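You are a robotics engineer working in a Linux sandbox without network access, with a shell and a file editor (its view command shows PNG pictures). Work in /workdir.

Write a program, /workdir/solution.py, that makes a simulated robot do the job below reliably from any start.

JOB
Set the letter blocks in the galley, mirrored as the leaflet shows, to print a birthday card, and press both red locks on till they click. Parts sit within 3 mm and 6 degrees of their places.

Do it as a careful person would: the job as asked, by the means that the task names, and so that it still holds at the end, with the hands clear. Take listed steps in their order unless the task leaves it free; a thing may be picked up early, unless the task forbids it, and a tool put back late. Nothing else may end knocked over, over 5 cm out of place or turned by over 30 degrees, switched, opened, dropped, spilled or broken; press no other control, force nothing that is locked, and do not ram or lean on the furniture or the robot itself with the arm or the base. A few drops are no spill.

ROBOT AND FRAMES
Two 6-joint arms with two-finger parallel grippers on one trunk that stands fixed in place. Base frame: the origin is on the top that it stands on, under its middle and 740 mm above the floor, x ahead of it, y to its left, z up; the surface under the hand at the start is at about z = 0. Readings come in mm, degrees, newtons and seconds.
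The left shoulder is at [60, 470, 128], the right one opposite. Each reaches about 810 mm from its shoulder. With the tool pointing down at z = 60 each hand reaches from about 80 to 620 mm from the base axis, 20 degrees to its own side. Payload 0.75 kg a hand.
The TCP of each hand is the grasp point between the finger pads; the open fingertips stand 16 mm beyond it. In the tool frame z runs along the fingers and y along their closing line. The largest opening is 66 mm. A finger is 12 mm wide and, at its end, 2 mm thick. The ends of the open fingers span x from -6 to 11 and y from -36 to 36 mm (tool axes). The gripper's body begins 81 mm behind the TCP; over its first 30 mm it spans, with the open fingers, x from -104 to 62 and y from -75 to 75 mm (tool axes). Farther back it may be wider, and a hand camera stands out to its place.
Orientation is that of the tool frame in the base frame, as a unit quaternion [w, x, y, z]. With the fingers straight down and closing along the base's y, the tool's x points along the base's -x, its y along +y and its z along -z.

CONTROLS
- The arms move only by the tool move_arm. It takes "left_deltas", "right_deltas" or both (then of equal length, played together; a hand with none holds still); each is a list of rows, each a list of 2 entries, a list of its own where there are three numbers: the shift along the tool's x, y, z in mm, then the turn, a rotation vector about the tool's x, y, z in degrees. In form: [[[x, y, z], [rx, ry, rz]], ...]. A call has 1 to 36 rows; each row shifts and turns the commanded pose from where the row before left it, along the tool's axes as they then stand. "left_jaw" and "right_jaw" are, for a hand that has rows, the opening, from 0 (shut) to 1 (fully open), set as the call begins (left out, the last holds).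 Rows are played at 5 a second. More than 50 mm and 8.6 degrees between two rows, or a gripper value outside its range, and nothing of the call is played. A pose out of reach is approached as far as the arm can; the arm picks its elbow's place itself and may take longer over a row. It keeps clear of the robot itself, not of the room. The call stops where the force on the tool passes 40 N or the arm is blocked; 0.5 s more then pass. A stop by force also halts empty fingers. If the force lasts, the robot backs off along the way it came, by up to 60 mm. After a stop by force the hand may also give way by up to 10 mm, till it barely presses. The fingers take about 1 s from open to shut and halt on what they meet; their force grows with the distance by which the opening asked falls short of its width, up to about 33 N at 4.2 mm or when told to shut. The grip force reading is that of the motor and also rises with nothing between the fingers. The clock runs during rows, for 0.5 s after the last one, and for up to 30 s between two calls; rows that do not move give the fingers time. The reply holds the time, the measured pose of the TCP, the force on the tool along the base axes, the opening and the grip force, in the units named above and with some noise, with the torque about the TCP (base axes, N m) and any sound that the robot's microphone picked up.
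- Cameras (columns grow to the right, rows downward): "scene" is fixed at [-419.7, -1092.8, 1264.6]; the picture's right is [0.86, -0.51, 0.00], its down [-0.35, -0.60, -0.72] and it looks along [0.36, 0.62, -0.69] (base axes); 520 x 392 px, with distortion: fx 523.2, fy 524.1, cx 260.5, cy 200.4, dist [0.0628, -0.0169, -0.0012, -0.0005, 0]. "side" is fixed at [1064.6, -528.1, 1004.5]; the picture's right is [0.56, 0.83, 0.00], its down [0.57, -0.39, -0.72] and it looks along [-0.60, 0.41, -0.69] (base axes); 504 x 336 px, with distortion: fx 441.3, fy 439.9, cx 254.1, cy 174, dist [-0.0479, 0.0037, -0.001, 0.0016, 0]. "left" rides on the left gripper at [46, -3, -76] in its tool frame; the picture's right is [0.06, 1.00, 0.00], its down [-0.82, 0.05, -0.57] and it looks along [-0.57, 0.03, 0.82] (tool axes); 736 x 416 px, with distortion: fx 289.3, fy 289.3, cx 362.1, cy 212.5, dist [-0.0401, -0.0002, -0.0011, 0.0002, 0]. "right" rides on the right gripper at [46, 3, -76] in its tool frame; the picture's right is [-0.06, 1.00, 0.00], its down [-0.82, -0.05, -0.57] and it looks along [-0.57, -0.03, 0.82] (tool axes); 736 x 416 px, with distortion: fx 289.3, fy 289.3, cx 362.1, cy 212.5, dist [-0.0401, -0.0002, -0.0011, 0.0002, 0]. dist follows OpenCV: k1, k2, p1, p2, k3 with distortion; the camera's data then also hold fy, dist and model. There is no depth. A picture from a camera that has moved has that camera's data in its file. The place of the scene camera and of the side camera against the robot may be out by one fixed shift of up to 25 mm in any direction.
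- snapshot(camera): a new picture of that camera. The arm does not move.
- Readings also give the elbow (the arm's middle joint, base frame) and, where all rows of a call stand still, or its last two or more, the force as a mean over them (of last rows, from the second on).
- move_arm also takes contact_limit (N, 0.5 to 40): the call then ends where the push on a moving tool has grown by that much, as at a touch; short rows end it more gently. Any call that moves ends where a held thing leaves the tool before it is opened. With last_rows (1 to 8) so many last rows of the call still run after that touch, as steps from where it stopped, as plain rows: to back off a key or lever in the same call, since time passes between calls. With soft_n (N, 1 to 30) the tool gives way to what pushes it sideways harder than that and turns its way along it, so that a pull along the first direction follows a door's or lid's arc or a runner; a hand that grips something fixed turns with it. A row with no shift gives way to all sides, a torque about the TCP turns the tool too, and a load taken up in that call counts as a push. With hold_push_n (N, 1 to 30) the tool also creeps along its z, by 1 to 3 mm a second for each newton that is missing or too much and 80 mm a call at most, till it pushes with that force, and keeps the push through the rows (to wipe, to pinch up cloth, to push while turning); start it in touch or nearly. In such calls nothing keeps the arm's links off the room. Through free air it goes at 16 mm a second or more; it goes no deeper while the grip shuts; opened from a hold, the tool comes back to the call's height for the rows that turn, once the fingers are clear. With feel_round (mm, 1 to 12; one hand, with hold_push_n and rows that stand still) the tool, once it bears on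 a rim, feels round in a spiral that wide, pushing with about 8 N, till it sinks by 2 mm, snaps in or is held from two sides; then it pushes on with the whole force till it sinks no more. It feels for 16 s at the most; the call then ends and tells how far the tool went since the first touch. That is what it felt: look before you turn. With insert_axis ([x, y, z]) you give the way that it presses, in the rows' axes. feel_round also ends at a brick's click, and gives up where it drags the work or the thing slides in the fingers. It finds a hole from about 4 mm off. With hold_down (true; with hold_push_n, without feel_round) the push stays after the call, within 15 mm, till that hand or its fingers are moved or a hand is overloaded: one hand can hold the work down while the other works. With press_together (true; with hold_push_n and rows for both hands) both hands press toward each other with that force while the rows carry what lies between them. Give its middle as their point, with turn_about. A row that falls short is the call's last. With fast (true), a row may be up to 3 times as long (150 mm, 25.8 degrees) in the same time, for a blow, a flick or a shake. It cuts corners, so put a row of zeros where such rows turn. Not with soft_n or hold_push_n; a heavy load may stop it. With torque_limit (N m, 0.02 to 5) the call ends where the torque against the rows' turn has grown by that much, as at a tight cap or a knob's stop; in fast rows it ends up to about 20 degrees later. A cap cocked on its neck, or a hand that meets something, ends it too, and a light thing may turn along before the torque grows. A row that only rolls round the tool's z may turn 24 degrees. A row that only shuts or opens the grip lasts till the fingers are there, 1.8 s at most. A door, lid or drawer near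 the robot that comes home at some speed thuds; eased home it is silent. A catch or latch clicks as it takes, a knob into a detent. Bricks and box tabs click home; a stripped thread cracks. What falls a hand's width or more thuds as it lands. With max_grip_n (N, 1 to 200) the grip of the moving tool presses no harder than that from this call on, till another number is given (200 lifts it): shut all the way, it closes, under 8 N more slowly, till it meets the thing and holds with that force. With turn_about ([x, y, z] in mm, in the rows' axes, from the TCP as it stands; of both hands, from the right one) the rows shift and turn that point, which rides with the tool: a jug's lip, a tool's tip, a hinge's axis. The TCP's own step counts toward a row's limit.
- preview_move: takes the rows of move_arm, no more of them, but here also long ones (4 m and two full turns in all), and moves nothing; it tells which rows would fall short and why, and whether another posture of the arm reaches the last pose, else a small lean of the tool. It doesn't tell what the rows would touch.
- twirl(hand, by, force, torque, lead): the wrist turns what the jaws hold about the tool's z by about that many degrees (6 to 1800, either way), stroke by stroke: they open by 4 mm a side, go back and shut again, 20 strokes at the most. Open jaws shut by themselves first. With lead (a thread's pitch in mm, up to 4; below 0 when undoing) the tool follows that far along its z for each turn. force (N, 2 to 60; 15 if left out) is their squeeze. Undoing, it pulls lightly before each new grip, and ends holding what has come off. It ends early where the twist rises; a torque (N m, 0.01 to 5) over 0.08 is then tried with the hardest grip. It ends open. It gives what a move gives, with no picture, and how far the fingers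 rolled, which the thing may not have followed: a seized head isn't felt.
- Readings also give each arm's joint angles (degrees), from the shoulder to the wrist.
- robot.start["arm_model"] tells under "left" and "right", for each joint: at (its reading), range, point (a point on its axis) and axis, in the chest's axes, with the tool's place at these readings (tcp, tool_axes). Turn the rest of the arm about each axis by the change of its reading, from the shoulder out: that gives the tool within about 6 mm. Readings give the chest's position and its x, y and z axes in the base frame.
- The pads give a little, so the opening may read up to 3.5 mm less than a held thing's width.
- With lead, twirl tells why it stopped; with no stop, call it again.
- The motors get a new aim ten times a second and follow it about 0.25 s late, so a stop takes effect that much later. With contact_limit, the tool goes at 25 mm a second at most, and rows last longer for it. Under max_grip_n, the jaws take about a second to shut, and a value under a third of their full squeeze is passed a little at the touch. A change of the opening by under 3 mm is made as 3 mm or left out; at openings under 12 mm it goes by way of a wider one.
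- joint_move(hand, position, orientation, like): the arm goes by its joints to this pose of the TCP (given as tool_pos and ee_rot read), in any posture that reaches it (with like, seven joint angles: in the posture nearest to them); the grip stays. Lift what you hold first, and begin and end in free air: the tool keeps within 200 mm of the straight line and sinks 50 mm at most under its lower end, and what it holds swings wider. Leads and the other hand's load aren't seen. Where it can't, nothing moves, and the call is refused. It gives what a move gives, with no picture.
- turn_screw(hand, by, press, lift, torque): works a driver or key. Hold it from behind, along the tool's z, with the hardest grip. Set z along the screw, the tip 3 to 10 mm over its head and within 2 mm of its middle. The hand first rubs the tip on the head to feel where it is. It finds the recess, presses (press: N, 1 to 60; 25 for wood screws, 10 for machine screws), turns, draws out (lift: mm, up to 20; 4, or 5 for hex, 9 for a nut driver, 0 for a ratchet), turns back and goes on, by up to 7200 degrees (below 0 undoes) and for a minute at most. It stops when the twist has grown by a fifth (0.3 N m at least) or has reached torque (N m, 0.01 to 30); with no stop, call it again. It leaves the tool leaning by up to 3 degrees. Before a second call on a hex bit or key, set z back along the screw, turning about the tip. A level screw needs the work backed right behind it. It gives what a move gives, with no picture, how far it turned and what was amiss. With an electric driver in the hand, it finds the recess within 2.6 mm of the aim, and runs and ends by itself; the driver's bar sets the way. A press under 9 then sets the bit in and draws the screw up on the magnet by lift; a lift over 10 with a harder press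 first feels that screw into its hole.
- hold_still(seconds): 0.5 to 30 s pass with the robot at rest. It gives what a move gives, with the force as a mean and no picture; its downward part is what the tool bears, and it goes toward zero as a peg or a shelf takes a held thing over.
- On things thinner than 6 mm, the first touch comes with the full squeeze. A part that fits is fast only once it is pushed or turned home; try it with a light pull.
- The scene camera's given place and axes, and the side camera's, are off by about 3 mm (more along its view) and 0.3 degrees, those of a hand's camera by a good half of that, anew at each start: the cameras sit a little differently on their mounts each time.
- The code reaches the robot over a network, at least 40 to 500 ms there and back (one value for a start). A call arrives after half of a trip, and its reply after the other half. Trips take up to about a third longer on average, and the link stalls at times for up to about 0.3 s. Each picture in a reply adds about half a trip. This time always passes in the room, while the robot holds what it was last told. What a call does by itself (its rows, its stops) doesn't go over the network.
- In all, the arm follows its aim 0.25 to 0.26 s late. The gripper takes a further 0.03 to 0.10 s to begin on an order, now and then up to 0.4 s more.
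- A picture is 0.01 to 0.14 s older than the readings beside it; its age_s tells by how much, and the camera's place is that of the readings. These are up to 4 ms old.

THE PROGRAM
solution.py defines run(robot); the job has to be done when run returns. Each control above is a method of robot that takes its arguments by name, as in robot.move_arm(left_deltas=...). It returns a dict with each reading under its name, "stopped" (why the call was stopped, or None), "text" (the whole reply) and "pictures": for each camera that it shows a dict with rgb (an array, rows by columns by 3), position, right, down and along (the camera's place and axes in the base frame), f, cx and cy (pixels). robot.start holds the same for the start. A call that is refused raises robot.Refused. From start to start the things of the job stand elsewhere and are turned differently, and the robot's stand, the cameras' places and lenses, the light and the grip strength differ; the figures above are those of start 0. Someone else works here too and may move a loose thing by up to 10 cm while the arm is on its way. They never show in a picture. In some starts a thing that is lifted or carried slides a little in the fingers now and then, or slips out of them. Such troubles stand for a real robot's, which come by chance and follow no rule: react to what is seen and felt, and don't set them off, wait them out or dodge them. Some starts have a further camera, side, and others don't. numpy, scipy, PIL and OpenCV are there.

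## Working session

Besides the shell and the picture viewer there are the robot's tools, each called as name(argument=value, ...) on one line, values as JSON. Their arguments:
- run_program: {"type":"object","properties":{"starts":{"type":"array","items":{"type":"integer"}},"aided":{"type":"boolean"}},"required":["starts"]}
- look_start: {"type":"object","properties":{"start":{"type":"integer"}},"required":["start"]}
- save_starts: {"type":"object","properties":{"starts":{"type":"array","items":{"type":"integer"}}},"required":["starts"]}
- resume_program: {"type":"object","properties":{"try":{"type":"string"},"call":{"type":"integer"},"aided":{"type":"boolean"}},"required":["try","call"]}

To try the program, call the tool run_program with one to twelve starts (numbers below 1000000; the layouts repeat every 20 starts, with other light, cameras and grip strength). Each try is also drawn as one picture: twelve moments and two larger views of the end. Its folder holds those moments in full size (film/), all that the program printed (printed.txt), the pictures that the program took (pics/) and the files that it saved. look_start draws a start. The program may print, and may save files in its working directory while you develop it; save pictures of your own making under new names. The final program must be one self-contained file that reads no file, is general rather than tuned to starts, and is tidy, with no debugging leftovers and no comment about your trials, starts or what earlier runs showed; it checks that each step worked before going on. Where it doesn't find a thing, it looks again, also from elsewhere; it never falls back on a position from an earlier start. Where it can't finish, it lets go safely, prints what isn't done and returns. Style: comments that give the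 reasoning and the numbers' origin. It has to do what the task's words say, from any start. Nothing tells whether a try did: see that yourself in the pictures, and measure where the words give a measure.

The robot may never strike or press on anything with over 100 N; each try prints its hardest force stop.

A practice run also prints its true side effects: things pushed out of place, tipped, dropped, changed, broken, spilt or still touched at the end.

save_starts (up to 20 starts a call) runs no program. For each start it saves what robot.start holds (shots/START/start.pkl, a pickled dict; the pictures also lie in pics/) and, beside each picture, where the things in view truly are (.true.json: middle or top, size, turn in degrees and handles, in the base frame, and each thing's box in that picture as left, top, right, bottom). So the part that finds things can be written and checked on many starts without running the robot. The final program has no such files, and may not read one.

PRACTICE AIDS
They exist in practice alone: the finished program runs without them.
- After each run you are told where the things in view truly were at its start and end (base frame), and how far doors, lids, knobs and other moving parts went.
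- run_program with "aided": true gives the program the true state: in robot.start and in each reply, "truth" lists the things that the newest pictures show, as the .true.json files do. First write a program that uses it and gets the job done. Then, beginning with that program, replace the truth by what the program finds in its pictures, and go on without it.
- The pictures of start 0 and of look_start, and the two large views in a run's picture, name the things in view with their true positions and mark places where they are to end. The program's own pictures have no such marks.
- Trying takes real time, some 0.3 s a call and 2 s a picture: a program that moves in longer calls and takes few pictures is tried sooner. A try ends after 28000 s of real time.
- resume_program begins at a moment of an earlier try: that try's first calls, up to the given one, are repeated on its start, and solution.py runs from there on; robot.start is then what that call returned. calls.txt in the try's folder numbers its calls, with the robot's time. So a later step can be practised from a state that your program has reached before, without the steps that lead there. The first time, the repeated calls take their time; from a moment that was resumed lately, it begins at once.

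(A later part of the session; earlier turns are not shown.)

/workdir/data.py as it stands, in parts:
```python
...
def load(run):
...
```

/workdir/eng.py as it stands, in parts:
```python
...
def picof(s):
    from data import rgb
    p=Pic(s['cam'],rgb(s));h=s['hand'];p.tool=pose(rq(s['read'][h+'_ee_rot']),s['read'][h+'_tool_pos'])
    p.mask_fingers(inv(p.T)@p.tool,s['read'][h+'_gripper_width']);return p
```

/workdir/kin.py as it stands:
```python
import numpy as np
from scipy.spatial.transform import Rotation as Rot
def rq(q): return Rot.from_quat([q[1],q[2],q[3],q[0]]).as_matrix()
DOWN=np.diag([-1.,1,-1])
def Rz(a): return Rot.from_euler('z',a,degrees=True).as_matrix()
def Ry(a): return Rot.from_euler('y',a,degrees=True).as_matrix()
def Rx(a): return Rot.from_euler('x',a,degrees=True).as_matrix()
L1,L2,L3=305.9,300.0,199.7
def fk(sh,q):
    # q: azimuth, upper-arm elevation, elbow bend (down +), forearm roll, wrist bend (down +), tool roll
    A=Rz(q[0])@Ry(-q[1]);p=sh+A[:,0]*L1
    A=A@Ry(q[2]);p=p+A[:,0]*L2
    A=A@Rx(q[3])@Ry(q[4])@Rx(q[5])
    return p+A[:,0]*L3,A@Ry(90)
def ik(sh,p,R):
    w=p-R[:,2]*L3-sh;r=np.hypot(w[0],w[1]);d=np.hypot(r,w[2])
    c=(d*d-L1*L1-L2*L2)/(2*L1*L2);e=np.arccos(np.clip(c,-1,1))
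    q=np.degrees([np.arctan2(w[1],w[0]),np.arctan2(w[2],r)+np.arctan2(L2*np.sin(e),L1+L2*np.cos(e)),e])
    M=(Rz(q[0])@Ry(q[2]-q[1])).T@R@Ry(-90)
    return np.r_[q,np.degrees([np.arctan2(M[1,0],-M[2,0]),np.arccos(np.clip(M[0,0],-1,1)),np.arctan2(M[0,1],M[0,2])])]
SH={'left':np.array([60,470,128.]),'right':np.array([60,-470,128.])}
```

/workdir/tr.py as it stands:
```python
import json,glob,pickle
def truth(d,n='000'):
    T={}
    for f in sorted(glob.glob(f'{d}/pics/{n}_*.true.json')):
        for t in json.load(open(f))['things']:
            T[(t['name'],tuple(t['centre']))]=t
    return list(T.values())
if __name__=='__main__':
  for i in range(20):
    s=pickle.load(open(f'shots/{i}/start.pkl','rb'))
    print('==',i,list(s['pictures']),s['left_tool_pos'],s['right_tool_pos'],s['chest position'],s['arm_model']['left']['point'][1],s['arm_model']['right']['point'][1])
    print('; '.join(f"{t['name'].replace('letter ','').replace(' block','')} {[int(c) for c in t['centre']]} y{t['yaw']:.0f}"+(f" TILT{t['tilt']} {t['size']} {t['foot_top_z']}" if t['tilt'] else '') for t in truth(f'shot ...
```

```bash
cd /workdir; cat kinerr.py; cat glyph0.py; cat glyphs0.py; cat glyph1.py; cat fing.py; cat pins.py; cat cam.py; python3 -c "
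import pickle,numpy as np
G,W,ZS=pickle.load(open('glyphs.pkl','rb'))
for k in G: print(k,[np.round(np.array(p),1).tolist() for p in G[k]])
print(W,ZS)"
```

```text
from eng import *;from data import *
import pickle
from scipy.optimize import least_squares
np.set_printoptions(linewidth=200,suppress=True,precision=2)
A=pickle.load(open('gal.pkl','rb'))
def torque(q):
    c1=np.cos(np.radians(q[1]));c2=np.cos(np.radians(q[1]-q[2]));p,R=fk(np.zeros(3),q);u=Rz(q[0])[:,0];c3=R[:,2]@u
    return c1,c2,c3
for r in RUNS:
  log,_=load(r)
  for h in SH:
    S=[s for s in A if s['run']==r and s['hand']==h and s['q']>.8]
    if len(S)<12:continue
    T0=S[0];mount=np.mean([inv(pose(rq(s['read'][h+'_ee_rot']),s['read'][h+'_tool_pos']))@picof(s).T for s in S[:8]],0);mount[:3,:3]=Rot.from_matrix(mount[:3,:3]).as_matrix()
    for s in S:
        c=s['cam'];Tc=pose(Rot.from_matrix(np.array([c['right'],c['down'],c['along']]).T).as_matrix(),c['position']);Tt=Tc@inv(mount);s['qq']=ik(SH[h],Tt[:3,3],Tt[:3,:3])
    def res(v,mode,raw=False):
        o=[]
        for s in S:
            q=s['qq'].copy();t=torque(q);q+=v[:6]
            if mode>=1:q[1]-=v[15]*t[0]+v[16]*t[1];q[2]+=v[17]*t[1];q[4]+=v[18]*t[2]
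            p,R=fk(SH[h],q);Tc=pose(R,p)@twist(v[6:12])@mount
            Tg=s['Tg']@twist(np.r_[v[12:14],v[19],0,0,v[14]])
            # error expressed at the tool
            e=untwist(inv(Tg)@Tc@s['T']);X=ap(inv(Tg),p);e[:3]+=np.cross(np.radians(e[3:]),X)
            o.append(e)
        o=np.array(o)
        if raw:return o
        return np.r_[(o/[.5,.3,.3,.15,.15,.1]).ravel(),v[:6]/2,v[6:9]/1.5,v[9:12]/(.2 if mode<2 else 3),v[12:15]/.3,v[15:19]/1,v[19]/2]
    print(r,h,len(S),'none',np.sqrt(np.mean(res(np.zeros(20),0,True)**2,0)))
    for mode in(1,2):
        x=least_squares(res,np.zeros(20),args=(mode,),loss='soft_l1').x
        o=res(x,mode,True);print('   ',mode,1.48*np.median(abs(o),0),'off',x[:6],'mnt',x[6:12],'sag',x[15:])
    if r==RUNS[0] and h=='left':print(np.c_[o,[s['qq'] for s in S]])
from eng import *;from data import *
import pickle
from scipy.optimize import least_squares
np.set_printoptions(linewidth=200,suppress=True,precision=2)
A=pickle.load(open('gal.pkl','rb'))
def torque(q):
    p,R=fk(np.zeros(3),q);return np.cos(np.radians(q[1])),np.cos(np.radians(q[1]-q[2])),R[:,2]@Rz(q[0])[:,0]
def camT(c): return pose(Rot.from_matrix(np.array([c['right'],c['down'],c['along']]).T).as_matrix(),c['position'])
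def model(h,q,v,mount):
    t=torque(q);q=q+v[:6];q[1]-=v[15]*t[0]+v[16]*t[1];q[2]+=v[17]*t[1];q[4]+=v[18]*t[2]
    p,R=fk(SH[h],q);return pose(R,p)@twist(v[6:12])@mount
ALL=[]
for r in RUNS:
  log,SS=load(r)
  for h in SH:
    S=[s for s in A if s['run']==r and s['hand']==h and s['q']>.8]
    mount=np.mean([inv(pose(rq(s['read'][h+'_ee_rot']),s['read'][h+'_tool_pos']))@camT(s['cam']) for s in SS if s['hand']==h],0);mount[:3,:3]=Rot.from_matrix(mount[:3,:3]).as_matrix()
    for s in S+SS:
        if s['hand']==h:Tt=camT(s['cam'])@inv(mount);s['qq']=ik(SH[h],Tt[:3,3],Tt[:3,:3])
    def res(v):
        o=[]
        for s in S:
            Tc=model(h,s['qq'],v,mount);Tg=s['Tg']@twist(np.r_[v[12:14],0,0,0,v[14]])
            e=untwist(inv(Tg)@Tc@s['T']);e[:3]+=np.cross(np.radians(e[3:]),ap(inv(Tg),Tc[:3,3])*[1,1,0]);o.append(e)
        return np.r_[(np.array(o)/[1,.3,.3,.15,.15,.1]).ravel(),v[:6]/2,v[6:9]/1.5,v[9:12]/.2,v[12:15]/.3,v[15:19]/.5]
    x=least_squares(res,np.zeros(19),loss='soft_l1').x;x=least_squares(res,x,loss='cauchy').x
    print(r,h,x)
    for s in SS:
        if s['hand']==h:s['Tc']=model(h,s['qq'],x,mount);ALL.append(s)
pickle.dump(ALL,open('all.pkl','wb'))
ims=[]
for L in 'hapybirtd':
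    crops=[]
    for s in ALL:
        if s['tag']!=f'near letter {L} block':continue
        p=picof(s);t=min([t for t in s['truth'] if t['name']==s['tag'][5:]],key=lambda t:np.linalg.norm(np.array(t['centre'][:2])-s['read'][s['hand']+'_tool_pos'][:2]))
        T=inv(s['Tc'])@pose(Rz(t['yaw']),[*t['centre'][:2],t['foot_top_z'][0]])
        im=p.plan(p.rgb,T,(-24,24),(-26,26),22,10);crops.append(im)
    def feat(im):
        w=(im[...,0]-im[...,2])/(im[...,0]+15);l=im[...,0]
        return cv2.GaussianBlur(((w<.22)&(l<110)).astype(np.float32),(0,0),3)
    ref=feat(crops[0])[70:-70,80:-80];acc=[]
    for im in crops:
        l=cv2.minMaxLoc(cv2.matchTemplate(feat(im),ref,cv2.TM_CCOEFF_NORMED))[3]
        acc.append(cv2.warpAffine(im,np.float32([[1,0,80-l[0]],[0,1,70-l[1]]]),im.shape[1::-1],borderMode=cv2.BORDER_REPLICATE))
    m=np.mean(acc,0);ys,xs=np.nonzero(feat(m)[70:-70,80:-80]>.5);c=[(xs.min()+xs.max())/2+80-240,(ys.min()+ys.max())/2+70-260]
    m=cv2.warpAffine(m,np.float32([[1,0,-c[0]],[0,1,-c[1]]]),m.shape[1::-1])[::-1,:,::-1];m=np.ascontiguousarray(np.clip(m*1.3,0,255).astype(np.uint8))[60:-60,70:-70].copy()
    for k in range(-15,16,5):
        cv2.line(m,(170+k*10,0),(170+k*10,400),(0,255,0) if k else (0,0,255),1);cv2.line(m,(0,199+k*10),(340,199+k*10),(0,255,0) if k else (0,0,255),1)
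    ims.append(m);print(L,len(crops),(xs.max()-xs.min())/10,(ys.max()-ys.min())/10)
sheet(ims,5,'v/a.png')
import numpy as np
def arc(cx,cy,rx,ry,a0,a1,n): return [(cx+rx*np.cos(a),cy+ry*np.sin(a)) for a in np.radians(np.linspace(a0,a1,n))]
W=dict(h=26,a=28,p=23,y=27,b=24,i=12,r=24,t=22,d=25)
# outlines CCW, holes CW (ink on the left)
G=dict(
h=[[(-11.3,-14.5),(-5,-14.5),(-5,-2.5),(5,-2.5),(5,-14.5),(11.3,-14.5),(11.3,14.5),(5,14.5),(5,2.5),(-5,2.5),(-5,14.5),(-11.3,14.5)]],
a=[[(-12.2,-14.5),(-5.2,-14.5),(-3.5,-8.8),(3.5,-8.8),(5.2,-14.5),(12.2,-14.5),(3.7,14.5),(-3.7,14.5)],[(2.2,-3.8),(-2.2,-3.8),(0,4)]],
p=[[(3.8,-14.5),(9.7,-14.5),(9.7,14.5)]+arc(0,5.5,9.7,9,90,270,8)+[(3.8,-3.5)],[(3.8,9.5),(3.8,1.5)]+arc(0,5.5,4,4,270,90,5)],
y=[[(-3.5,-14.5),(3.5,-14.5),(3.5,-2),(11.7,14.5),(4.7,14.5),(0,4.5),(-4.7,14.5),(-11.7,14.5),(-3.5,-2)]],
b=[[(10.2,-14.5),(10.2,14.5)]+arc(-.5,6.5,8.8,8,90,205,5)+[(-6.7,.3)]+arc(-1,-6,9.2,8.5,160,270,5),[(4.2,9.7),(4.2,2.7)]+arc(0,6.2,3.7,3.5,270,90,5),[(4.2,-2.1),(4.2,-9.6)]+arc(-.5,-5.85,3.9,3.75,270,90,5)],
i=[[(-4.5,-14.5),(4.5,-14.5),(4.5,14.5),(-4.5,14.5)]],
r=[[(4.3,-14.5),(10.3,-14.5),(10.3,14.5)]+arc(-.5,5.5,9.8,9,90,243,7)+[(-10.3,-14.5),(-4.2,-14.5),(.3,-3.5),(4.3,-3.5)],[(4.3,9.5),(4.3,1.5)]+arc(0,5.5,4.4,4,270,90,5)],
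t=[[(-2.9,-14.5),(2.9,-14.5),(2.9,9.4),(9.6,9.4),(9.6,14.5),(-9.6,14.5),(-9.6,9.4),(-2.9,9.4)]],
d=[[(10.9,-14.5),(10.9,14.5)]+arc(3,0,13.9,14.5,90,270,10),[(4.7,9.5),(4.7,-9.5)]+arc(2.5,0,7.2,9.5,270,90,7)])
G={k:[np.array(p,float) for p in v] for k,v in G.items()}
from eng import *;from data import *;from glyphs0 import *
import pickle
np.set_printoptions(linewidth=200,suppress=True,precision=2)
ALL=pickle.load(open('all.pkl','rb'));ZS=21.;ZT=23.
class Multi:pass
def model(L,T):
    cam=inv(T)[:3,3];P=[];N=[];K=[];meta=[]
    for ci,c in enumerate(G[L]):
        p,n,i=samples(c,ZT,1.,margin=.8);wall=np.sum(n*(cam-p),1)>0;p[wall,2]=ZS
        for a,b,j,w in zip(p,n,i,wall):
            e=c[(j+1)%len(c)]-c[j];t=(a[:2]-c[j])@e/(e@e);P.append(a);N.append(-b);K.append(0);meta.append((ci,j,t,w))
    w=W[L]/2;p,n,i=samples([(-w,-17),(w,-17),(w,17),(-w,17)],ZS,1.,margin=1.5);wall=np.sum(n*(cam-p),1)>0;p[wall,2]=0
    for a,b,j,w in zip(p,n,i,wall):P.append(a);N.append(b);K.append(1);meta.append((-1,j,0,not w))
    return np.array(P),np.array(N),np.array(K),meta
def bfit(pic,L,T0,T,sig,ranges):
    g=np.zeros(2)
    for rng in ranges:
        P,N,K,meta=model(L,T);m=[measure(pic,im,T,P,N,rng,4) for im in(pic.red,pic.wood)]
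        u,n,off,ok,vis,st=[np.where((K==0).reshape(-1,*[1]*(a.ndim-1)),a,b) for a,b in zip(*m)]
        J=np.c_[jac(pic,T,P,n),K==0,K==1];e0=np.r_[untwist(inv(T0)@T),0,0];Wp=1/np.r_[sig,.2,.2]**2;x=np.r_[np.zeros(6),g]
        for c in np.geomspace(rng,max(.5,rng/5),5):
            r=off-J@x;w=ok/(1+(r/c)**2)**2/(max(.5,rng/3))**2;H=J.T@(J*w[:,None])+np.diag(Wp);x=np.linalg.solve(H,J.T@(w*off)-Wp*e0)
        T=T@twist(x[:6]);g=x[6:]
    r=off-J@x;inl=ok&(abs(r)<1);return dict(T=T,r=r,inl=inl,J=J,P=P,N=N,n=n,K=K,meta=meta,g=g,u=u+n*off[:,None],q=inl[K==0].mean(),Wp=Wp)
def tmpl(L,res):
    m=np.ones((int(32*res),int((W[L]-1)*res)),np.uint8)*255
    cv2.fillPoly(m,[np.round(((c+[(W[L]-1)/2,16])*res-.5)*16).astype(np.int32) for c in G[L]],0,cv2.LINE_AA,4);return m.astype(np.float32)
OBS=[]
for s in ALL:
    if not s['tag'].startswith(('near','mid')):continue
    L=s['tag'].split()[2] if 'letter' in s['tag'] else None
    if not L:continue
    p=picof(s);t=min([t for t in s['truth'] if t['name']==f'letter {L} block'],key=lambda t:np.linalg.norm(np.array(t['centre'][:2])-s['read'][s['hand']+'_tool_pos'][:2]))
    T=inv(s['Tc'])@pose(Rz(t['yaw']),[*t['centre'][:2],t['foot_top_z'][0]])
    im=p.plan(np.log(p.red+20)+p.wood/60,T,(-26,26),(-28,28),22,2);sc=cv2.matchTemplate(im,tmpl(L,2),cv2.TM_CCOEFF_NORMED);_,v,_,l=cv2.minMaxLoc(sc)
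    T=T@pose(p=[l[0]/2-26+(W[L]-1)/2,l[1]/2-28+16,0]);OBS.append([p,L,T,T,s])
sig=[5,5,4,.4,.4,2]
for it in range(5):
    idx={};n=1
    for L in G:
        idx[L,'w']=n;n+=1
        for ci,c in enumerate(G[L]):idx[L,ci]=n;n+=2*len(c)
    H=np.zeros((n,n));b=np.zeros(n);st=[]
    for o in OBS:
        p,L,T0,T,s=o;f=bfit(p,L,T0,T,sig,[4,3,2] if it==0 else [2]);o[3]=T=f['T'];st.append([f['q'],np.sqrt(np.mean(f['r'][f['inl']]**2)),*f['g'],untwist(inv(T0)@T)[2]])
        if f['q']<.7:continue
        P,N=f['P'],f['N'];u=p.px(ap(T,P));gx=np.stack([np.sum((p.px(ap(T,P+.01*np.eye(3)[k]))-u)*f['n'],1)/.01 for k in range(3)],1)
        D=np.zeros((len(P),n))
        for k,(ci,j,t,w) in enumerate(f['meta']):
            if w:D[k,0]=gx[k,2]
            if ci<0:
                if j in(1,3):D[k,idx[L,'w']]=gx[k,0]*N[k,0]/2
            else:
                a=idx[L,ci];m=len(G[L][ci]);D[k,a+2*j:a+2*j+2]+=(1-t)*gx[k,:2];j=(j+1)%m;D[k,a+2*j:a+2*j+2]+=t*gx[k,:2]
        k=f['inl'];D=D[k];J=f['J'][k];r=f['r'][k];Q=np.eye(len(J))-J@np.linalg.solve(J.T@J+np.diag(f['Wp']*.25*np.r_[[1]*6,30,30]),J.T);H+=D.T@Q@D;b+=D.T@Q@(r+J[:,6:]@f['g'])
    x=np.linalg.solve(H+np.eye(n)*12,b);ZS+=x[0]
    for L in G:
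        W[L]+=x[idx[L,'w']]
        for ci,c in enumerate(G[L]):c+=x[idx[L,ci]:idx[L,ci]+2*len(c)].reshape(-1,2)
    print(ZS,np.mean(st,0),np.std(st,0),np.min(st,0)[0],{k:round(float(v),2) for k,v in W.items()})
for L in G:print(L,[np.round(c,1).tolist() for c in G[L]])
pickle.dump((G,W,ZS),open('glyphs.pkl','wb'))
from eng import *;from data import *
import pickle
from scipy.optimize import least_squares
np.set_printoptions(linewidth=200,suppress=True,precision=2)
ALL=pickle.load(open('all.pkl','rb'))
OB=[]
for i in range(20):
    s=pickle.load(open(f'shots/{i}/start.pkl','rb'))
    for h in SH:
        p=Pic(s['pictures'][h],s['pictures'][h]['rgb']);OB.append((p,inv(p.T)@pose(rq(s[h+'_ee_rot']),s[h+'_tool_pos']),s[h+'_gripper_width'],(i,h)))
for r in RUNS:
    for h in SH:
        S=[s for s in ALL if s['run']==r and s['hand']==h and s['tag']=='galley']
        for s in (S[0],S[9],S[10]):
            p=picof(s);OB.append((p,inv(p.T)@p.tool,s['read'][h+'_gripper_width'],(r,h)))
keys=sorted({o[3] for o in OB},key=str);ki={k:i for i,k in enumerate(keys)}
g=np.array([16,25,-18, 7.5,1.5,16, 7.5,0,16, -3,0,16, -7,1.,-20.])
def pts(g,w):
    V=g.reshape(5,3);P=[];D=[]
    for sg in(1,-1):
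        for a,b,n in((0,1,14),(2,3,5),(3,4,14)):
            t=np.linspace(.15,.85,n)[:,None];P.append((V[a]+(V[b]-V[a])*t+[0,w/2,0])*[1,sg,1]);D.append(np.tile((V[b]-V[a])*[1,sg,1]*sg/np.linalg.norm(V[b]-V[a]),(n,1)))
    return np.vstack(P),np.vstack(D)
m=np.zeros((len(keys),3))
for it,rng in enumerate([14,10,6,4,3]):
    M=[]
    for p,T,w,k in OB:
        P,D=pts(g,w);P=P+m[ki[k]];u=p.px(ap(T,P));t=p.px(ap(T,P+.1*D))-u;t/=np.linalg.norm(t,axis=1)[:,None];n=np.c_[-t[:,1],t[:,0]]
        s=np.arange(-rng,rng+.01,.25);f=p.at(p.lum,u[:,None]+s[None,:,None]*n[:,None]);d=f[:,4:]-f[:,:-4];dark=f[:,:-4]<.5*f.max(1)[:,None]+20;j=(d*dark).argmax(1)
        M.append((u+n*s[2:-2][j][:,None],n,d.max(1)>12))
    def res(x):
        gg=x[:15];mm=x[15:].reshape(-1,3);o=[]
        for (p,T,w,k),(u,n,ok) in zip(OB,M):o.append(np.sum((p.px(ap(T,pts(gg,w)[0]+mm[ki[k]]))-u)*n,1)*ok/.4)
        return np.r_[np.concatenate(o),mm.ravel()/1.5,(gg-g)/np.array([3,3,.3,1,1,.001,1,1,.001,1,1,.001,3,3,.3])]
    x=least_squares(res,np.r_[g,m.ravel()],loss='soft_l1',max_nfev=6).x;r=res(x)[:66*len(OB)]*.4;g=x[:15];m=x[15:].reshape(-1,3)
    print(g,m.mean(0),m.std(0),np.median(abs(r)))
ims=[]
for p,T,w,k in OB[::7][:9]:
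    im=cv2.resize(p.rgb[100:320,130:600,::-1].astype(np.uint8),None,fx=1.2,fy=1.2)
    for u in p.px(ap(T,pts(g,w)[0]+m[ki[k]])):cv2.circle(im,tuple(np.round((u-[130,100])*1.2).astype(int)),1,(0,0,255),-1)
    ims.append(im)
sheet(ims,3,'v/a.png')
from eng import *;from data import *
import pickle
A=pickle.load(open('gal.pkl','rb'))
ims=[]
for z in(3,4,5,20):
  row=[]
  for c in((-66,29),(-98,-29)):
    acc=0;n=0
    for s in A:
        if s['q']<.95:continue
        p=picof(s);T=s['T']
        if not p.at(p.free,p.px(ap(T,[[*c,12]])),0)[0] or np.linalg.norm(ap(T,[*c,12]))>190:continue
        im=p.plan(p.lum,T,(c[0]-12,c[0]+12),(c[1]-24,c[1]+24),z,10);im=np.log(im+10);acc=acc+np.hypot(cv2.Sobel(im,-1,1,0),cv2.Sobel(im,-1,0,1))**.7;n+=1
    im=cv2.cvtColor(np.uint8(np.clip(acc/n*900,0,255)),cv2.COLOR_GRAY2BGR)
    for k in range(-20,21,5):cv2.line(im,(120+k*10,0),(120+k*10,8),(0,0,255));cv2.line(im,(0,240+k*10),(8,240+k*10),(0,0,255))
    cv2.line(im,(120,0),(120,480),(0,128,0));cv2.line(im,(0,240),(240,240),(0,128,0));ims.append(im)
sheet(ims,4,'v/b.png')
import numpy as np,cv2
from scipy.spatial.transform import Rotation as Rot
from kin import *
class Cam:
    def __init__(s,c,rgb=None):
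        s.c=c;s.R=Rot.from_matrix(np.array([c['right'],c['down'],c['along']]).T).as_matrix();s.p=np.array(c['position'],float);s.rgb=rgb
    def proj(s,X):
        c=s.c;Y=(X-s.p)@s.R;z=np.maximum(Y[...,2],1e-3);x,y=Y[...,0]/z,Y[...,1]/z;k1,k2,p1,p2,k3=c['dist'];r=np.minimum(x*x+y*y,4);g=1+k1*r+k2*r*r
        return np.stack([c['f']*(x*g+2*p1*x*y+p2*(r+2*x*x))+c['cx'],c['fy']*(y*g+p1*(r+2*y*y)+2*p2*x*y)+c['cy']],-1)
    def rect(s,R,t,xr,yr,z,res,img=None):
        x,y=np.meshgrid(np.arange(xr[0],xr[1],1/res),np.arange(yr[1],yr[0],-1/res))
        u=s.proj(np.stack([x,y,x*0+z],-1)@R.T+t).astype(np.float32)
        return cv2.remap(s.rgb if img is None else img,u[...,0],u[...,1],cv2.INTER_CUBIC)
h [[[-11.1, -14.5], [-5.1, -14.4], [-5.0, -2.7], [5.1, -2.7], [5.1, -14.5], [11.1, -14.4], [11.2, 14.4], [5.1, 14.5], [5.1, 2.6], [-5.0, 2.6], [-5.1, 14.4], [-11.1, 14.5]]]
a [[[-12.0, -14.5], [-5.5, -14.5], [-4.0, -8.8], [4.1, -8.8], [5.5, -14.5], [12.0, -14.5], [3.7, 14.4], [-3.6, 14.5]], [[2.8, -3.9], [-2.7, -3.9], [0.1, 6.9]]]
p [[[4.2, -14.5], [9.4, -14.5], [9.4, 14.5], [-0.3, 14.6], [-4.5, 14.2], [-7.9, 11.6], [-9.7, 7.6], [-9.7, 3.4], [-7.9, -0.5], [-4.6, -3.0], [-0.2, -3.5], [4.1, -3.4]], [[4.2, 9.4], [4.1, 1.5], [-0.3, 1.4], [-3.4, 2.0], [-4.9, 5.5], [-3.4, 9.1], [-0.4, 9.7]]]
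y [[[-3.2, -14.5], [3.3, -14.5], [3.3, -2.3], [11.6, 14.6], [4.9, 14.5], [0.0, 3.6], [-4.8, 14.6], [-11.6, 14.5], [-3.2, -2.3]]]
b [[[9.7, -14.5], [9.7, 14.4], [-0.7, 14.5], [-4.9, 13.9], [-8.1, 10.9], [-9.3, 7.0], [-8.5, 3.2], [-6.8, 0.9], [-9.7, -3.0], [-10.2, -7.2], [-8.8, -11.1], [-5.4, -14.0], [-1.2, -14.5]], [[4.3, 9.8], [4.3, 2.7], [-0.2, 2.5], [-3.0, 3.1], [-4.2, 6.3], [-3.1, 9.3], [-0.2, 10.0]], [[4.3, -2.2], [4.4, -9.7], [-0.8, -10.0], [-3.8, -9.2], [-5.0, -5.8], [-3.7, -2.7], [-0.7, -1.9]]]
i [[[-4.2, -14.6], [4.6, -14.5], [4.5, 14.6], [-4.4, 14.5]]]
r [[[4.6, -14.5], [10.3, -14.5], [10.2, 14.5], [-0.6, 14.5], [-4.7, 14.0], [-8.2, 11.2], [-9.9, 7.7], [-10.0, 3.6], [-8.2, -0.2], [-4.3, -3.4], [-10.5, -14.5], [-4.3, -14.5], [0.3, -3.6], [4.6, -3.6]], [[4.6, 9.5], [4.6, 1.5], [-0.3, 1.4], [-3.6, 2.0], [-5.2, 5.5], [-3.6, 9.0], [-0.3, 9.7]]]
t [[[-2.5, -14.4], [2.6, -14.5], [2.7, 9.5], [9.3, 9.6], [9.2, 14.6], [-9.0, 14.5], [-9.1, 9.6], [-2.6, 9.3]]]
d [[[10.6, -14.4], [10.6, 14.4], [2.9, 14.5], [-2.1, 14.1], [-6.4, 11.5], [-9.2, 7.6], [-10.7, 2.5], [-10.7, -2.6], [-9.3, -7.7], [-6.3, -11.6], [-2.1, -14.2], [2.9, -14.6]], [[4.8, 9.1], [4.8, -9.3], [2.3, -9.9], [-1.5, -8.9], [-4.3, -5.0], [-5.2, 0.1], [-4.4, 5.0], [-1.5, 8.9], [2.3, 9.7]]]
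{'h': np.float64(26.32530739884463), 'a': np.float64(27.288081515724187), 'p': np.float64(22.925985030648523), 'y': np.float64(26.55356108296142), 'b': np.float64(23.66836622769038), 'i': np.float64(12.858564391801035), 'r': np.float64(24.353135396360823), 't': np.float64(21.77947713729163), 'd': np.float64(25.43078002386406)} 20.62038510120987
```

```bash
cd /workdir; python3 tr.py; cat shots/0/pics/000_scene.true.json | head -c 1500
```

```text
== 0 ['scene', 'right', 'left', 'side'] [350.8, 29.8, 209.1] [331.1, -254.9, 259.3] [0.1, 0.0, 128.0] [60.0, 470.0, 0.0] [60.0, -470.0, 0.0]
type galley [269, -50, 10] y154; h [257, 177, 17] y24; a [329, 327, 17] y25; p [386, -256, 17] y109; p [290, -224, 17] y-146; y [298, 247, 17] y8; b [298, -309, 17] y178; i [397, -350, 17] y94; r [457, 365, 12] y100; t [254, 355, 17] y-114; h [289, -404, 17] y108; d [346, -386, 17] y107; a [328, 160, 17] y150; y [394, 265, 17] y-132; line lock [455, 114, 13] y52; line lock [243, -343, 18] y150
== 1 ['scene', 'right', 'left', 'side'] [348.8, 47.4, 209.2] [333.6, -322.8, 299.3] [-0.2, -0.0, 128.0] [60.0, 470.0, 0.0] [60.0, -470.0, 0.0]
type galley [333, -78, 10] y-172; h [304, 157, 17] y97; a [354, 304, 17] y-23; p [268, -427, 17] y178; p [263, -296, 17] y-4; y [354, 208, 17] y4; b [378, -246, 17] y101; i [398, -344, 17] y13; r [243, 92, 17] y92; t [285, 314, 17] y94; h [408, -502, 12] y-96; d [196, -424, 12] y104; a [269, 221, 17] y-146; y [383, 92, 17] y-4; line lock [459, 192, 13] y-24; line lock [311, -378, 18] y132
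== 2 ['scene', 'right', 'left', 'side'] [318.2, 154.3, 257.7] [322.6, -141.3, 211.6] [0.1, -0.0, 128.0] [60.0, 470.0, 0.0] [60.0, -470.0, 0.0]
type galley [203, 14, 10] y-17; h [171, 171, 17] y-59; a [275, 369, 17] y-146; p [328, -200, 17] y37; p [231, -193, 17] y44; y [271, 216, 17] y151; b [333, -323, 17] y-39; i [347, -372, 17] y-105; r [326, 187, 17] y177; t [221, 331, 17] y-11; h [408, -283, 12] y156; d [191, -367, 17] y-73; a [345, 435, 12] y11; y [298, 274, 17] y1; line lock [195, 274, 18] y175; line lock [189, -292, 18] y-122
== 3 ['scene', 'right', 'left', 'side'] [395.6, 467.8, 238.6] [407.6, -382.0, 245.2] [0.0, -0.0, 128.0] [60.0, 470.0, 0.0] [60.0, -470.0, 0.0]
type galley [338, -114, 10] y-14; h [387, 197, 17] y-164; a [362, 310, 17] y87; p [192, -373, 12] y143; p [274, -298, 17] y59; y [318, 261, 17] y173; b [394, -332, 17] y-5; i [462, -376, 6] y-40 TILT90 [12.0, 34.0, 23.0] [0.0, 13.0]; r [244, 142, 17] y138; t [362, 129, 17] y95; h [292, -451, 17] y-30; d [378, -251, 17] y11; a [458, 136, 12] y-137; y [339, 198, 17] y-179; line lock [198, 82, 13] y134; line lock [283, -398, 18] y-179
== 4 ['scene', 'right', 'left', 'side'] [321.7, 148.0, 282.0] [321.3, -146.5, 265.9] [-0.1, 0.1, 128.1] [60.0, 470.0, 0.0] [60.0, -470.0, 0.0]
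type galley [271, 59, 10] y162; h [312, 215, 17] y-150; a [462, 349, 12] y114; p [269, -328, 17] y14; p [369, -78, 12] y-71; y [347, 382, 17] y32; b [386, -228, 17] y-162; i [389, -409, 12] y-166; r [395, 406, 17] y179; t [272, 406, 17] y-174; h [457, -219, 12] y1; d [404, -324, 17] y18; a [461, 293, 12] y116; y [399, 244, 17] y-112; line lock [233, 347, 18] y111; line lock [331, -273, 18] y-167
== 5 ['scene', 'right', 'left', 'side'] [335.4, 108.1, 210.6] [293.8, -197.2, 286.8] [-0.2, -0.1, 128.0] [60.0, 470.0, 0.0] [60.0, -470.0, 0.0]
type galley [293, 69, 10] y172; h [284, 242, 17] y-26; a [407, 290, 17] y-90; p [456, -389, 12] y-80; p [346, -167, 17] y-158; y [387, 384, 17] y109; b [456, -280, 12] y0; i [378, -367, 17] y-67; r [458, 286, 12] y162; t [243, 390, 17] y58; h [396, -309, 17] y40; d [332, -224, 17] y118; a [388, 230, 17] y127; y [459, 406, 12] y-43; line lock [308, 371, 18] y-107; line lock [274, -409, 13] y-104
== 6 ['scene', 'right', 'left', 'side'] [318.8, 152.3, 239.7] [328.5, -126.7, 210.9] [-0.0, 0.2, 127.9] [60.0, 470.0, 0.0] [60.0, -470.0, 0.0]
type galley [263, 64, 10] y-177; h [323, 273, 17] y117; a [284, 335, 17] y-26; p [407, -346, 12] y142; p [207, -108, 17] y144; y [270, 445, 17] y144; b [404, -246, 12] y-148; i [237, -360, 12] y-34; r [225, 286, 17] y-30; t [218, 443, 17] y15; h [407, -89, 12] y-13; d [284, -229, 17] y124; a [157, 200, 12] y93; y [408, 330, 12] y-165; line lock [189, 378, 18] y-95; line lock [201, -268, 18] y-67
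== 7 ['scene', 'right', 'left', 'side'] [331.8, 119.0, 210.9] [311.6, -166.0, 286.8] [0.1, 0.2, 128.1] [60.0, 470.0, 0.0] [60.0, -470.0, 0.0]
type galley [298, -17, 10] y-34; h [457, 195, 12] y48; a [252, 252, 17] y123; p [408, -351, 17] y89; p [324, -216, 17] y84; y [274, 172, 17] y9; b [385, -198, 17] y23; i [348, -257, 17] y95; r [323, 294, 17] y-179; t [246, 320, 17] y157; h [288, -396, 17] y-166; d [350, -362, 17] y-31; a [401, 202, 17] y157; y [340, 186, 17] y66; line lock [324, 361, 18] y10; line lock [293, -289, 18] y178
== 8 ['scene', 'right', 'left', 'side'] [341.8, 86.4, 210.4] [350.6, -226.1, 212.1] [-0.1, -0.0, 128.1] [60.0, 470.0, 0.0] [60.0, -470.0, 0.0]
type galley [289, 60, 10] y-170; h [408, 308, 12] y-172; a [219, 369, 17] y167; p [230, -295, 17] y-23; p [302, -135, 17] y-41; y [343, 427, 17] y-91; b [260, -360, 12] y108; i [397, -196, 12] y-157; r [220, 256, 17] y24; t [199, 202, 12] y89; h [336, -297, 17] y100; d [258, -186, 17] y5; a [274, 359, 17] y-33; y [408, 206, 12] y31; line lock [272, 464, 18] y-128; line lock [206, -158, 18] y146
== 9 ['scene', 'right', 'left', 'side'] [286.8, 18.7, 209.9] [377.3, -390.9, 300.8] [-0.1, 0.1, 128.0] [60.0, 470.0, 0.0] [60.0, -470.0, 0.0]
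type galley [278, 15, 10] y-4; h [194, 298, 17] y37; a [279, 177, 17] y61; p [240, -315, 17] y175; p [253, -202, 17] y-103; y [275, 250, 17] y-94; b [397, -457, 12] y-173; i [342, -412, 17] y-128; r [292, 309, 17] y3; t [364, 263, 17] y-160; h [242, -262, 17] y51; d [342, -365, 17] y2; a [409, 206, 12] y-5; y [187, 146, 17] y19; line lock [272, 355, 18] y-14; line lock [232, -458, 13] y-135
== 10 ['scene', 'right', 'left', 'side'] [349.3, 49.9, 232.7] [361.8, -208.2, 211.9] [-0.0, 0.1, 127.7] [60.0, 470.0, 0.0] [60.0, -470.0, 0.0]
type galley [316, -20, 10] y176; h [371, 205, 17] y91; a [393, 378, 17] y-96; p [403, -218, 17] y28; p [291, -174, 17] y-45; y [355, 305, 17] y-106; b [331, -325, 17] y-15; i [253, -308, 17] y164; r [194, 151, 12] y8; t [265, 345, 17] y110; h [395, -354, 17] y13; d [357, -272, 17] y1; a [315, 224, 17] y-118; y [268, 398, 17] y138; line lock [458, 252, 13] y-159; line lock [261, -369, 18] y-82
== 11 ['scene', 'right', 'left', 'side'] [296.5, 194.5, 292.4] [349.5, -37.5, 209.7] [0.0, 0.1, 127.8] [60.0, 470.0, 0.0] [60.0, -470.0, 0.0]
type galley [326, 90, 10] y8; h [184, 277, 12] y11; a [387, 375, 17] y-108; p [193, -238, 12] y-20; p [262, -52, 17] y92; y [451, 266, 12] y174; b [453, -100, 12] y91; i [244, -247, 17] y86; r [289, 479, 17] y41; t [236, 391, 17] y23; h [287, -118, 17] y10; d [401, -143, 17] y139; a [458, 427, 12] y30; y [305, 393, 17] y-45; line lock [389, 312, 18] y54; line lock [275, -204, 18] y-65
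== 12 ['scene', 'right', 'left', 'side'] [350.6, 33.6, 209.6] [321.1, -268.7, 292.9] [0.0, -0.1, 127.9] [60.0, 470.0, 0.0] [60.0, -470.0, 0.0]
type galley [273, 5, 10] y-19; h [318, 248, 17] y-33; a [355, 348, 17] y7; p [194, -398, 17] y17; p [306, -128, 12] y-144; y [404, 286, 12] y23; b [409, -320, 12] y164; i [142, -354, 12] y87; r [275, 328, 17] y-85; t [262, 271, 17] y70; h [262, -298, 17] y63; d [334, -219, 17] y164; a [212, 146, 17] y167; y [408, 349, 12] y-158; line lock [202, 203, 18] y85; line lock [406, -177, 13] y-75
== 13 ['scene', 'right', 'left', 'side'] [337.8, 100.5, 210.4] [260.6, -121.4, 211.6] [0.1, -0.1, 128.1] [60.0, 470.0, 0.0] [60.0, -470.0, 0.0]
type galley [284, 26, 10] y-136; h [388, 318, 17] y-46; a [335, 232, 17] y125; p [385, -180, 17] y-106; p [288, -159, 17] y-85; y [340, 401, 17] y24; b [326, -226, 17] y46; i [365, -356, 17] y74; r [258, 271, 17] y-24; t [398, 194, 17] y-46; h [234, -310, 17] y3; d [265, -252, 17] y70; a [251, 385, 17] y-125; y [266, 220, 17] y111; line lock [392, 247, 18] y87; line lock [459, -315, 13] y118
== 14 ['scene', 'right', 'left', 'side'] [324.5, 138.3, 209.9] [327.9, -127.4, 210.1] [0.1, 0.0, 128.2] [60.0, 470.0, 0.0] [60.0, -470.0, 0.0]
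type galley [344, 17, 10] y-87; h [331, 333, 17] y-17; a [391, 396, 17] y-95; p [457, -145, 12] y43; p [307, -161, 17] y-176; y [242, 161, 12] y-157; b [389, -155, 17] y-74; i [453, -207, 12] y-18; r [235, 389, 17] y-5; t [199, 216, 12] y175; h [268, -281, 17] y160; d [279, -365, 17] y-99; a [309, 274, 17] y-81; y [386, 300, 17] y82; line lock [232, 276, 18] y-46; line lock [201, -288, 13] y5
== 15 ['scene', 'right', 'left', 'side'] [322.9, 143.2, 211.2] [324.9, -137.1, 260.1] [-0.0, 0.0, 127.9] [60.0, 470.0, 0.0] [60.0, -470.0, 0.0]
type galley [311, -16, 10] y-177; h [458, 382, 12] y-76; a [370, 401, 17] y21; p [342, -353, 17] y95; p [287, -194, 17] y-70; y [455, 274, 12] y-41; b [458, -171, 12] y128; i [330, -307, 17] y-41; r [262, 252, 17] y154; t [287, 347, 17] y-128; h [260, -248, 17] y-9; d [385, -186, 17] y-10; a [297, 402, 17] y-165; y [449, 199, 12] y3; line lock [273, 194, 18] y86; line lock [240, -348, 18] y-37
== 16 ['scene', 'right', 'left', 'side'] [337.9, 103.0, 237.1] [305.6, -176.5, 271.3] [-0.1, 0.1, 127.9] [60.0, 470.0, 0.0] [60.0, -470.0, 0.0]
type galley [321, 6, 10] y1; h [335, 145, 17] y-33; a [278, 192, 17] y79; p [368, -330, 17] y-179; p [349, -214, 17] y-7; y [301, 242, 17] y-175; b [458, -229, 12] y-29; i [296, -259, 17] y-140; r [325, 328, 17] y-85; t [263, 295, 17] y-63; h [273, -311, 17] y-170; d [416, -285, 17] y-4; a [380, 286, 17] y26; y [460, 204, 12] y102; line lock [246, 145, 18] y-28; line lock [456, -396, 13] y-109
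== 17 ['scene', 'right', 'left', 'side'] [347.2, 58.5, 209.8] [290.7, -200.5, 275.4] [-0.0, 0.0, 128.2] [60.0, 470.0, 0.0] [60.0, -470.0, 0.0]
type galley [223, -28, 10] y-12; h [173, 152, 12] y102; a [354, 197, 17] y27; p [222, -367, 17] y86; p [215, -155, 17] y-9; y [191, 256, 17] y-9; b [332, -279, 17] y-164; i [221, -321, 17] y122; r [217, 340, 17] y96; t [294, 242, 17] y-40; h [357, -172, 17] y-8; d [242, -408, 12] y77; a [407, 365, 12] y35; y [241, 248, 17] y168; line lock [408, 252, 13] y33; line lock [140, -335, 13] y-129
== 18 ['scene', 'right', 'left', 'side'] [337.2, 103.6, 210.8] [316.7, -156.0, 250.4] [-0.0, -0.1, 127.9] [60.0, 470.0, 0.0] [60.0, -470.0, 0.0]
type galley [312, -12, 10] y1; h [274, 397, 17] y-156; a [263, 236, 17] y42; p [356, -270, 17] y-113; p [295, -185, 17] y-52; y [409, 398, 17] y-121; b [364, -345, 17] y-4; i [284, -407, 12] y96; r [332, 352, 17] y-116; t [271, 343, 17] y1; h [267, -290, 17] y-90; d [458, -296, 12] y115; a [393, 300, 17] y92; y [325, 283, 17] y137; line lock [456, 325, 13] y-176; line lock [262, -355, 18] y-104
== 19 ['scene', 'right', 'left', 'side'] [335.9, 108.6, 242.4] [330.4, -120.5, 211.1] [0.1, 0.1, 127.9] [60.0, 470.0, 0.0] [60.0, -470.0, 0.0]
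type galley [340, -9, 10] y-21; h [324, 375, 17] y-48; a [393, 271, 17] y178; p [192, -290, 12] y-179; p [285, -202, 17] y-135; y [279, 312, 17] y1; b [378, -156, 17] y50; i [286, -343, 17] y-141; r [266, 200, 17] y-84; t [459, 311, 12] y61; h [374, -252, 17] y-101; d [325, -260, 17] y91; a [458, 363, 12] y23; y [394, 384, 17] y160; line lock [274, 257, 18] y86; line lock [455, -249, 13] y99
{"time_s": 0.0, "things": [{"name": "type galley", "centre": [269.0, -50.0, 10.0], "size": [248.0, 120.0, 20.0], "yaw": 154.0, "tilt": 0, "foot_top_z": [0.0, 20.0], "box": [237, 193, 286, 223]}, {"name": "letter h block", "centre": [257.0, 177.0, 17.0], "size": [26.0, 34.0, 23.0], "yaw": 24.0, "tilt": 0, "foot_top_z": [5.0, 28.0], "box": [233, 163, 245, 174]}, {"name": "letter a block", "centre": [329.0, 327.0, 17.0], "size": [28.0, 34.0, 23.0], "yaw": 25.0, "tilt": 0, "foot_top_z": [5.0, 28.0], "box": [230, 135, 242, 146]}, {"name": "letter p block", "centre": [386.0, -256.0, 17.0], "size": [23.0, 34.0, 23.0], "yaw": 109.0, "tilt": 0, "foot_top_z": [5.0, 28.0], "box": [334, 225, 346, 238]}, {"name": "letter p block", "centre": [290.0, -224.0, 17.0], "size": [23.0, 34.0, 23.0], "yaw": -146.0, "tilt": 0, "foot_top_z": [5.0, 28.0], "box": [306, 235, 316, 243]}, {"name": "letter y block", "centre": [298.0, 247.0, 17.0], "size": [27.0, 34.0, 23.0], "yaw": 8.0, "tilt": 0, "foot_top_z": [5.0, 28.0], "box": [234, 149, 245, 161]}, {"name": "letter b block", "centre": [298.0, -309.0, 17.0], "size": [24.0, 34.0, 23.0], "yaw": 178.0, "tilt": 0, "foot_top_z": [5.0, 28.0], "box": [321, 246, 334, 261]}, {"name": "letter i block", "centre": [397.0, -350.0, 17.0], "size": [12.0, 34.0, 23.0], "yaw": 94.0, "tilt": 0, "foot_top_z": [5.0, 28.0], "box": [356, 244, 367, 255]}, {"name": "letter r block", "centre":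 [457.0, 365.0, 12.0], "size": [24.0, 34.0, 23.0], "yaw": 100.0, "tilt": 0, "foot_top_
```

View /workdir/start0/pics/000_left.png

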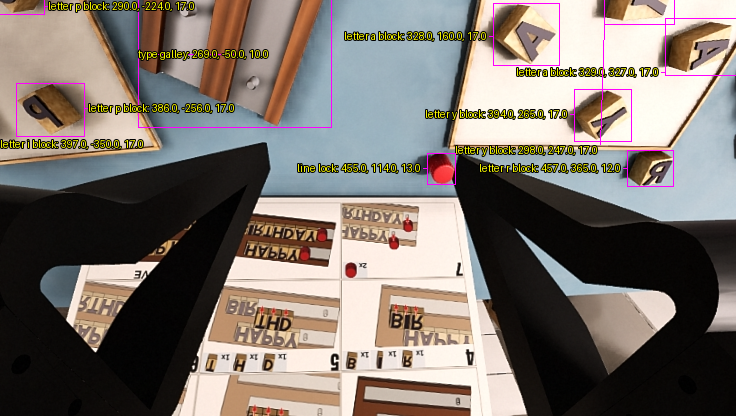

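View /workdir/start0/pics/000_scene.png

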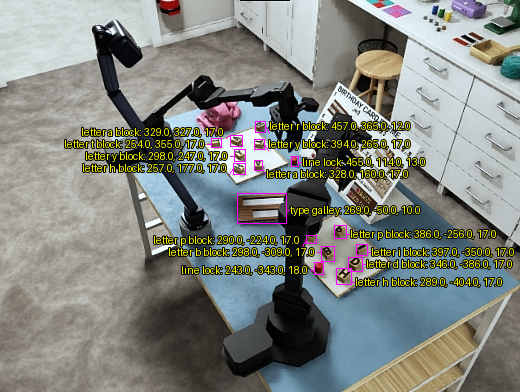

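```bash
cd /workdir; cat > leaf.py <<'E'
from eng import *;from data import *
import pickle,time
np.set_printoptions(linewidth=200,suppress=True,precision=2)
ALL=pickle.load(open('all.pkl','rb'));sift=cv2.SIFT_create()
for r in RUNS:
  t0=time.time();X=[]
  for h in SH:
    S=[s for s in ALL if s['run']==r and s['hand']==h and s['tag'] in('survey',)]+[s for s in ALL if s['run']==r and s['hand']==h and s['tag']=='galley'][:8]
    F=[]
    for s in S:
        p=picof(s);k,d=sift.detectAndCompute(np.uint8(p.rgb.mean(2)),p.free);c=s['cam']
        u=cv2.undistortPoints(np.array([x.pt for x in k])[:,None],np.array([[c['f'],0,c['cx']],[0,c['fy'],c['cy']],[0,0,1]]),np.array(c['dist']))[:,0]
        v=np.c_[u,np.ones(len(u))]@s['Tc'][:3,:3].T;F.append((s['Tc'][:3,3],v/np.linalg.norm(v,axis=1)[:,None],d))
    for i in range(len(F)):
      for j in range(i):
        (a,va,da),(b,vb,db)=F[i],F[j]
        m=[x for x,y in cv2.BFMatcher().knnMatch(da,db,k=2) if x.distance<.75*y.distance]
        if not m:continue
        va=va[[x.queryIdx for x in m]];vb=vb[[x.trainIdx for x in m]];c=np.sum(va*vb,1);w=b-a
        s1=(va@w-c*(vb@w))/(1-c*c+1e-9);s2=c*s1-vb@w;A=a+va*s1[:,None];B=b+vb*s2[:,None]
        k=(np.linalg.norm(A-B,axis=1)<1.5)&(c<.99)&(s1>50)&(s2>50);X.append((A+B)[k]/2)
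  X=np.vstack(X);X=X[(X[:,2]>35)&(X[:,0]>380)&(X[:,0]<800)];rng=np.random.default_rng(0);best=None
  for _ in range(300):
    Y=X[rng.choice(len(X),3,replace=False)];c=np.linalg.lstsq(np.c_[np.ones(3),Y[:,1:]],Y[:,0],rcond=None)[0];k=abs(np.c_[np.ones(len(X)),X[:,1:]]@c-X[:,0])<3
    if best is None or k.sum()>best.sum():best=k
  Y=X[best];c=np.linalg.lstsq(np.c_[np.ones(len(Y)),Y[:,1:]],Y[:,0],rcond=None)[0];print(r,len(X),len(Y),c,np.degrees(np.arctan(c[1:])),Y.min(0),Y.max(0),round(time.time()-t0,1))
E
python3 leaf.py
cat > fr.py <<'E'
from eng import *;from data import *
np.set_printoptions(linewidth=200,suppress=True,precision=2)
def torque(q):
    p,R=fk(np.zeros(3),q);return np.cos(np.radians(q[1])),np.cos(np.radians(q[1]-q[2])),R[:,2]@Rz(q[0])[:,0]
AA=[]
for r in RUNS:
  log,_=load(r)
  for h in SH:
    M=[e for e in log if e[0] in('move','jm') and e[1]==h];k=[i for i,e in enumerate(M) if 'out of reach' in e[4]['text'] or e[4]['stopped']];M=M[:k[0]] if k else M
    if len(M)<30:continue
    C=np.array([ik(SH[h],e[2],e[3]) for e in M]);Q=np.array([ik(SH[h],np.array(e[4][h+'_tool_pos']),rq(e[4][h+'_ee_rot'])) for e in M]);d=np.diff(Q,axis=0);B=(C-Q)[1:];Tq=np.array([torque(q) for q in Q[1:]])
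    o=[]
    for j in range(6):
        k=abs(d[:,j])>.3;A=np.c_[np.ones(k.sum()),np.sign(d[k,j])];x=np.linalg.lstsq(A,B[k,j],rcond=None)[0];o+=[*x]
    print(r,h,len(M),np.array(o));AA.append((B,d,Tq))
B,d,Tq=[np.vstack(a) for a in zip(*AA)]
for j in range(6):
  for lo,hi in((.15,1),(1,4),(4,400)):
    k=(abs(d[:,j])>lo)&(abs(d[:,j])<hi);A=np.c_[np.sign(d[k,j]),Tq[k]] if j in(1,2,4) else np.c_[np.sign(d[k,j])];x=np.linalg.lstsq(A,B[k,j],rcond=None)[0];print(j,lo,k.sum(),x,np.std(B[k,j]-A@x).round(2))
print(log[3][4]['text'])
print({k:v for k,v in load(RUNS[0])[1][0]['cam'].items()})
E
python3 fr.py
```

```text
005_start0 384 229 [487.76   0.02   0.61] [ 0.9  31.21] [ 505.67 -269.5    36.28] [592.34 137.29 179.23] 1.9
005_start21 351 242 [500.42  -0.05   0.62] [-2.97 31.91] [ 525.69 -249.79   35.07] [593.6  -13.91 133.21] 1.8
005_start42 315 204 [421.63   0.07   0.56] [ 3.86 29.34] [ 430.72 -160.95   35.01] [530.46 238.89 169.52] 1.8
005_start7 677 447 [502.38  -0.     0.57] [-0.21 29.63] [ 522.59 -285.79   35.09] [606.74 -70.58 180.23] 1.9
005_start69 212 170 [454.93  -0.04   0.55] [-2.23 28.9 ] [ 470.12 -255.14   35.45] [554.31 141.14 159.06] 1.8
005_start13 130 95 [490.2   -0.06   0.57] [-3.5  29.48] [ 500.74 -157.77   36.32] [589.83 238.49 162.64] 1.8
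005_start0 left 70 [-0.07  0.23  0.9   0.52 -0.84  0.44  0.09  0.11  0.18  0.11 -0.12  0.31]
005_start0 right 67 [ 0.04  0.21  0.76  0.53 -0.68  0.52  0.01  0.26  0.11  0.08  0.01  0.37]
005_start21 left 68 [-0.05  0.2   1.16  0.61 -0.15  0.41 -0.03  0.13 -0.24  0.03  0.    0.28]
005_start42 left 70 [ 0.01  0.33  0.72  0.48 -0.64  0.38 -0.11  0.14  0.04  0.08 -0.08  0.34]
005_start42 right 67 [ 0.11  0.34  0.74  0.5  -0.85  0.55 -0.04  0.17  0.28  0.19  0.05  0.38]
005_start7 left 68 [-0.02  0.26  0.9   0.52 -0.66  0.53  0.1   0.12 -0.03  0.11 -0.04  0.26]
005_start7 right 67 [ 0.09  0.2   0.83  0.46 -0.53  0.58  0.01  0.2  -0.    0.1   0.08  0.39]
005_start69 left 70 [ 0.06  0.3   0.75  0.5  -0.7   0.47 -0.07  0.16 -0.01  0.11 -0.04  0.3 ]
005_start69 right 67 [ 0.09  0.22  0.77  0.53 -0.88  0.44  0.03  0.14  0.18  0.09  0.11  0.23]
005_start13 left 70 [-0.08  0.31  0.83  0.41 -0.59  0.49  0.02  0.14  0.11  0.11  0.01  0.26]
005_start13 right 65 [ 0.02  0.26  0.81  0.61 -1.23  0.57  0.03  0.11  0.45  0.18  0.05  0.37]
0 0.15 164 [0.3] 0.17
0 1 93 [0.26] 0.18
0 4 234 [0.25] 0.17
1 0.15 95 [0.5  1.41 0.14 0.09] 0.59
1 1 153 [ 0.65  1.48  0.14 -0.01] 0.38
1 4 313 [0.56 0.85 0.57 0.63] 0.26
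2 0.15 115 [ 0.4   0.32 -1.    0.05] 0.75
2 1 217 [ 0.42  0.23 -0.91 -0.49] 0.47
2 4 334 [ 0.49 -0.14 -0.63  0.14] 0.44
3 0.15 69 [-0.07] 0.11
3 1 29 [0.06] 0.12
3 4 99 [0.19] 0.14
4 0.15 167 [ 0.09  0.24 -0.08 -0.44] 0.36
4 1 173 [ 0.09 -0.05  0.09 -0.95] 0.33
4 4 316 [ 0.13  0.02  0.09 -0.6 ] 0.29
5 0.15 173 [0.25] 0.25
5 1 73 [0.31] 0.23
5 4 267 [0.33] 0.21
time: 5.1
left_tool_pos: [149.3, 253.4, 216.2]
left_ee_rot: [-0.003, 0.0, 1.0, 0.006]
left_wrist_force: [-0.6, 3.7, -1.1]
left_wrist_torque: [0.08, 0.11, -0.12]
left_gripper_width: 65.9
left_finger_force: 0.1
left_joint angles: [67.5, -23.0, 0.0, 115.2, 0.0, 88.6, 67.5]
left_elbow: [36.0, 528.1, 427.2]
right_tool_pos: [259.7, -328.9, 216.2]
right_ee_rot: [-0.006, -0.002, 1.0, -0.004]
right_wrist_force: [5.2, 4.1, 4.1]
right_wrist_torque: [-0.08, 0.05, -0.13]
right_gripper_width: 65.9
right_finger_force: 0.0
right_joint angles: [35.2, -21.0, 0.0, 113.6, 0.0, 88.3, 35.0]
right_elbow: [17.0, -499.9, 429.0]
left joints allow a turn about the tool's z of: [240.0, -100.0]
chest position: [0.1, -0.1, 128.1]
chest axes: [[1.0, 0.0, 0.0], [0.0, 1.0, 0.0], [0.0, 0.0, 1.0]]
{'position': array([103.5, 249.6, 290.2]), 'right': array([-0.06,  1.  ,  0.02]), 'down': array([0.82, 0.04, 0.57]), 'along': array([ 0.57,  0.05, -0.82]), 'f': 289.3, 'cx': 362.1, 'cy': 212.5, 'fy': 289.3, 'dist': array([-0.04, -0.  , -0.  ,  0.  ,  0.  ]), 'model': 'radial', 'age_s': 0.043, 'file': 'runs/005_start0/pics/005_left.png'}
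```

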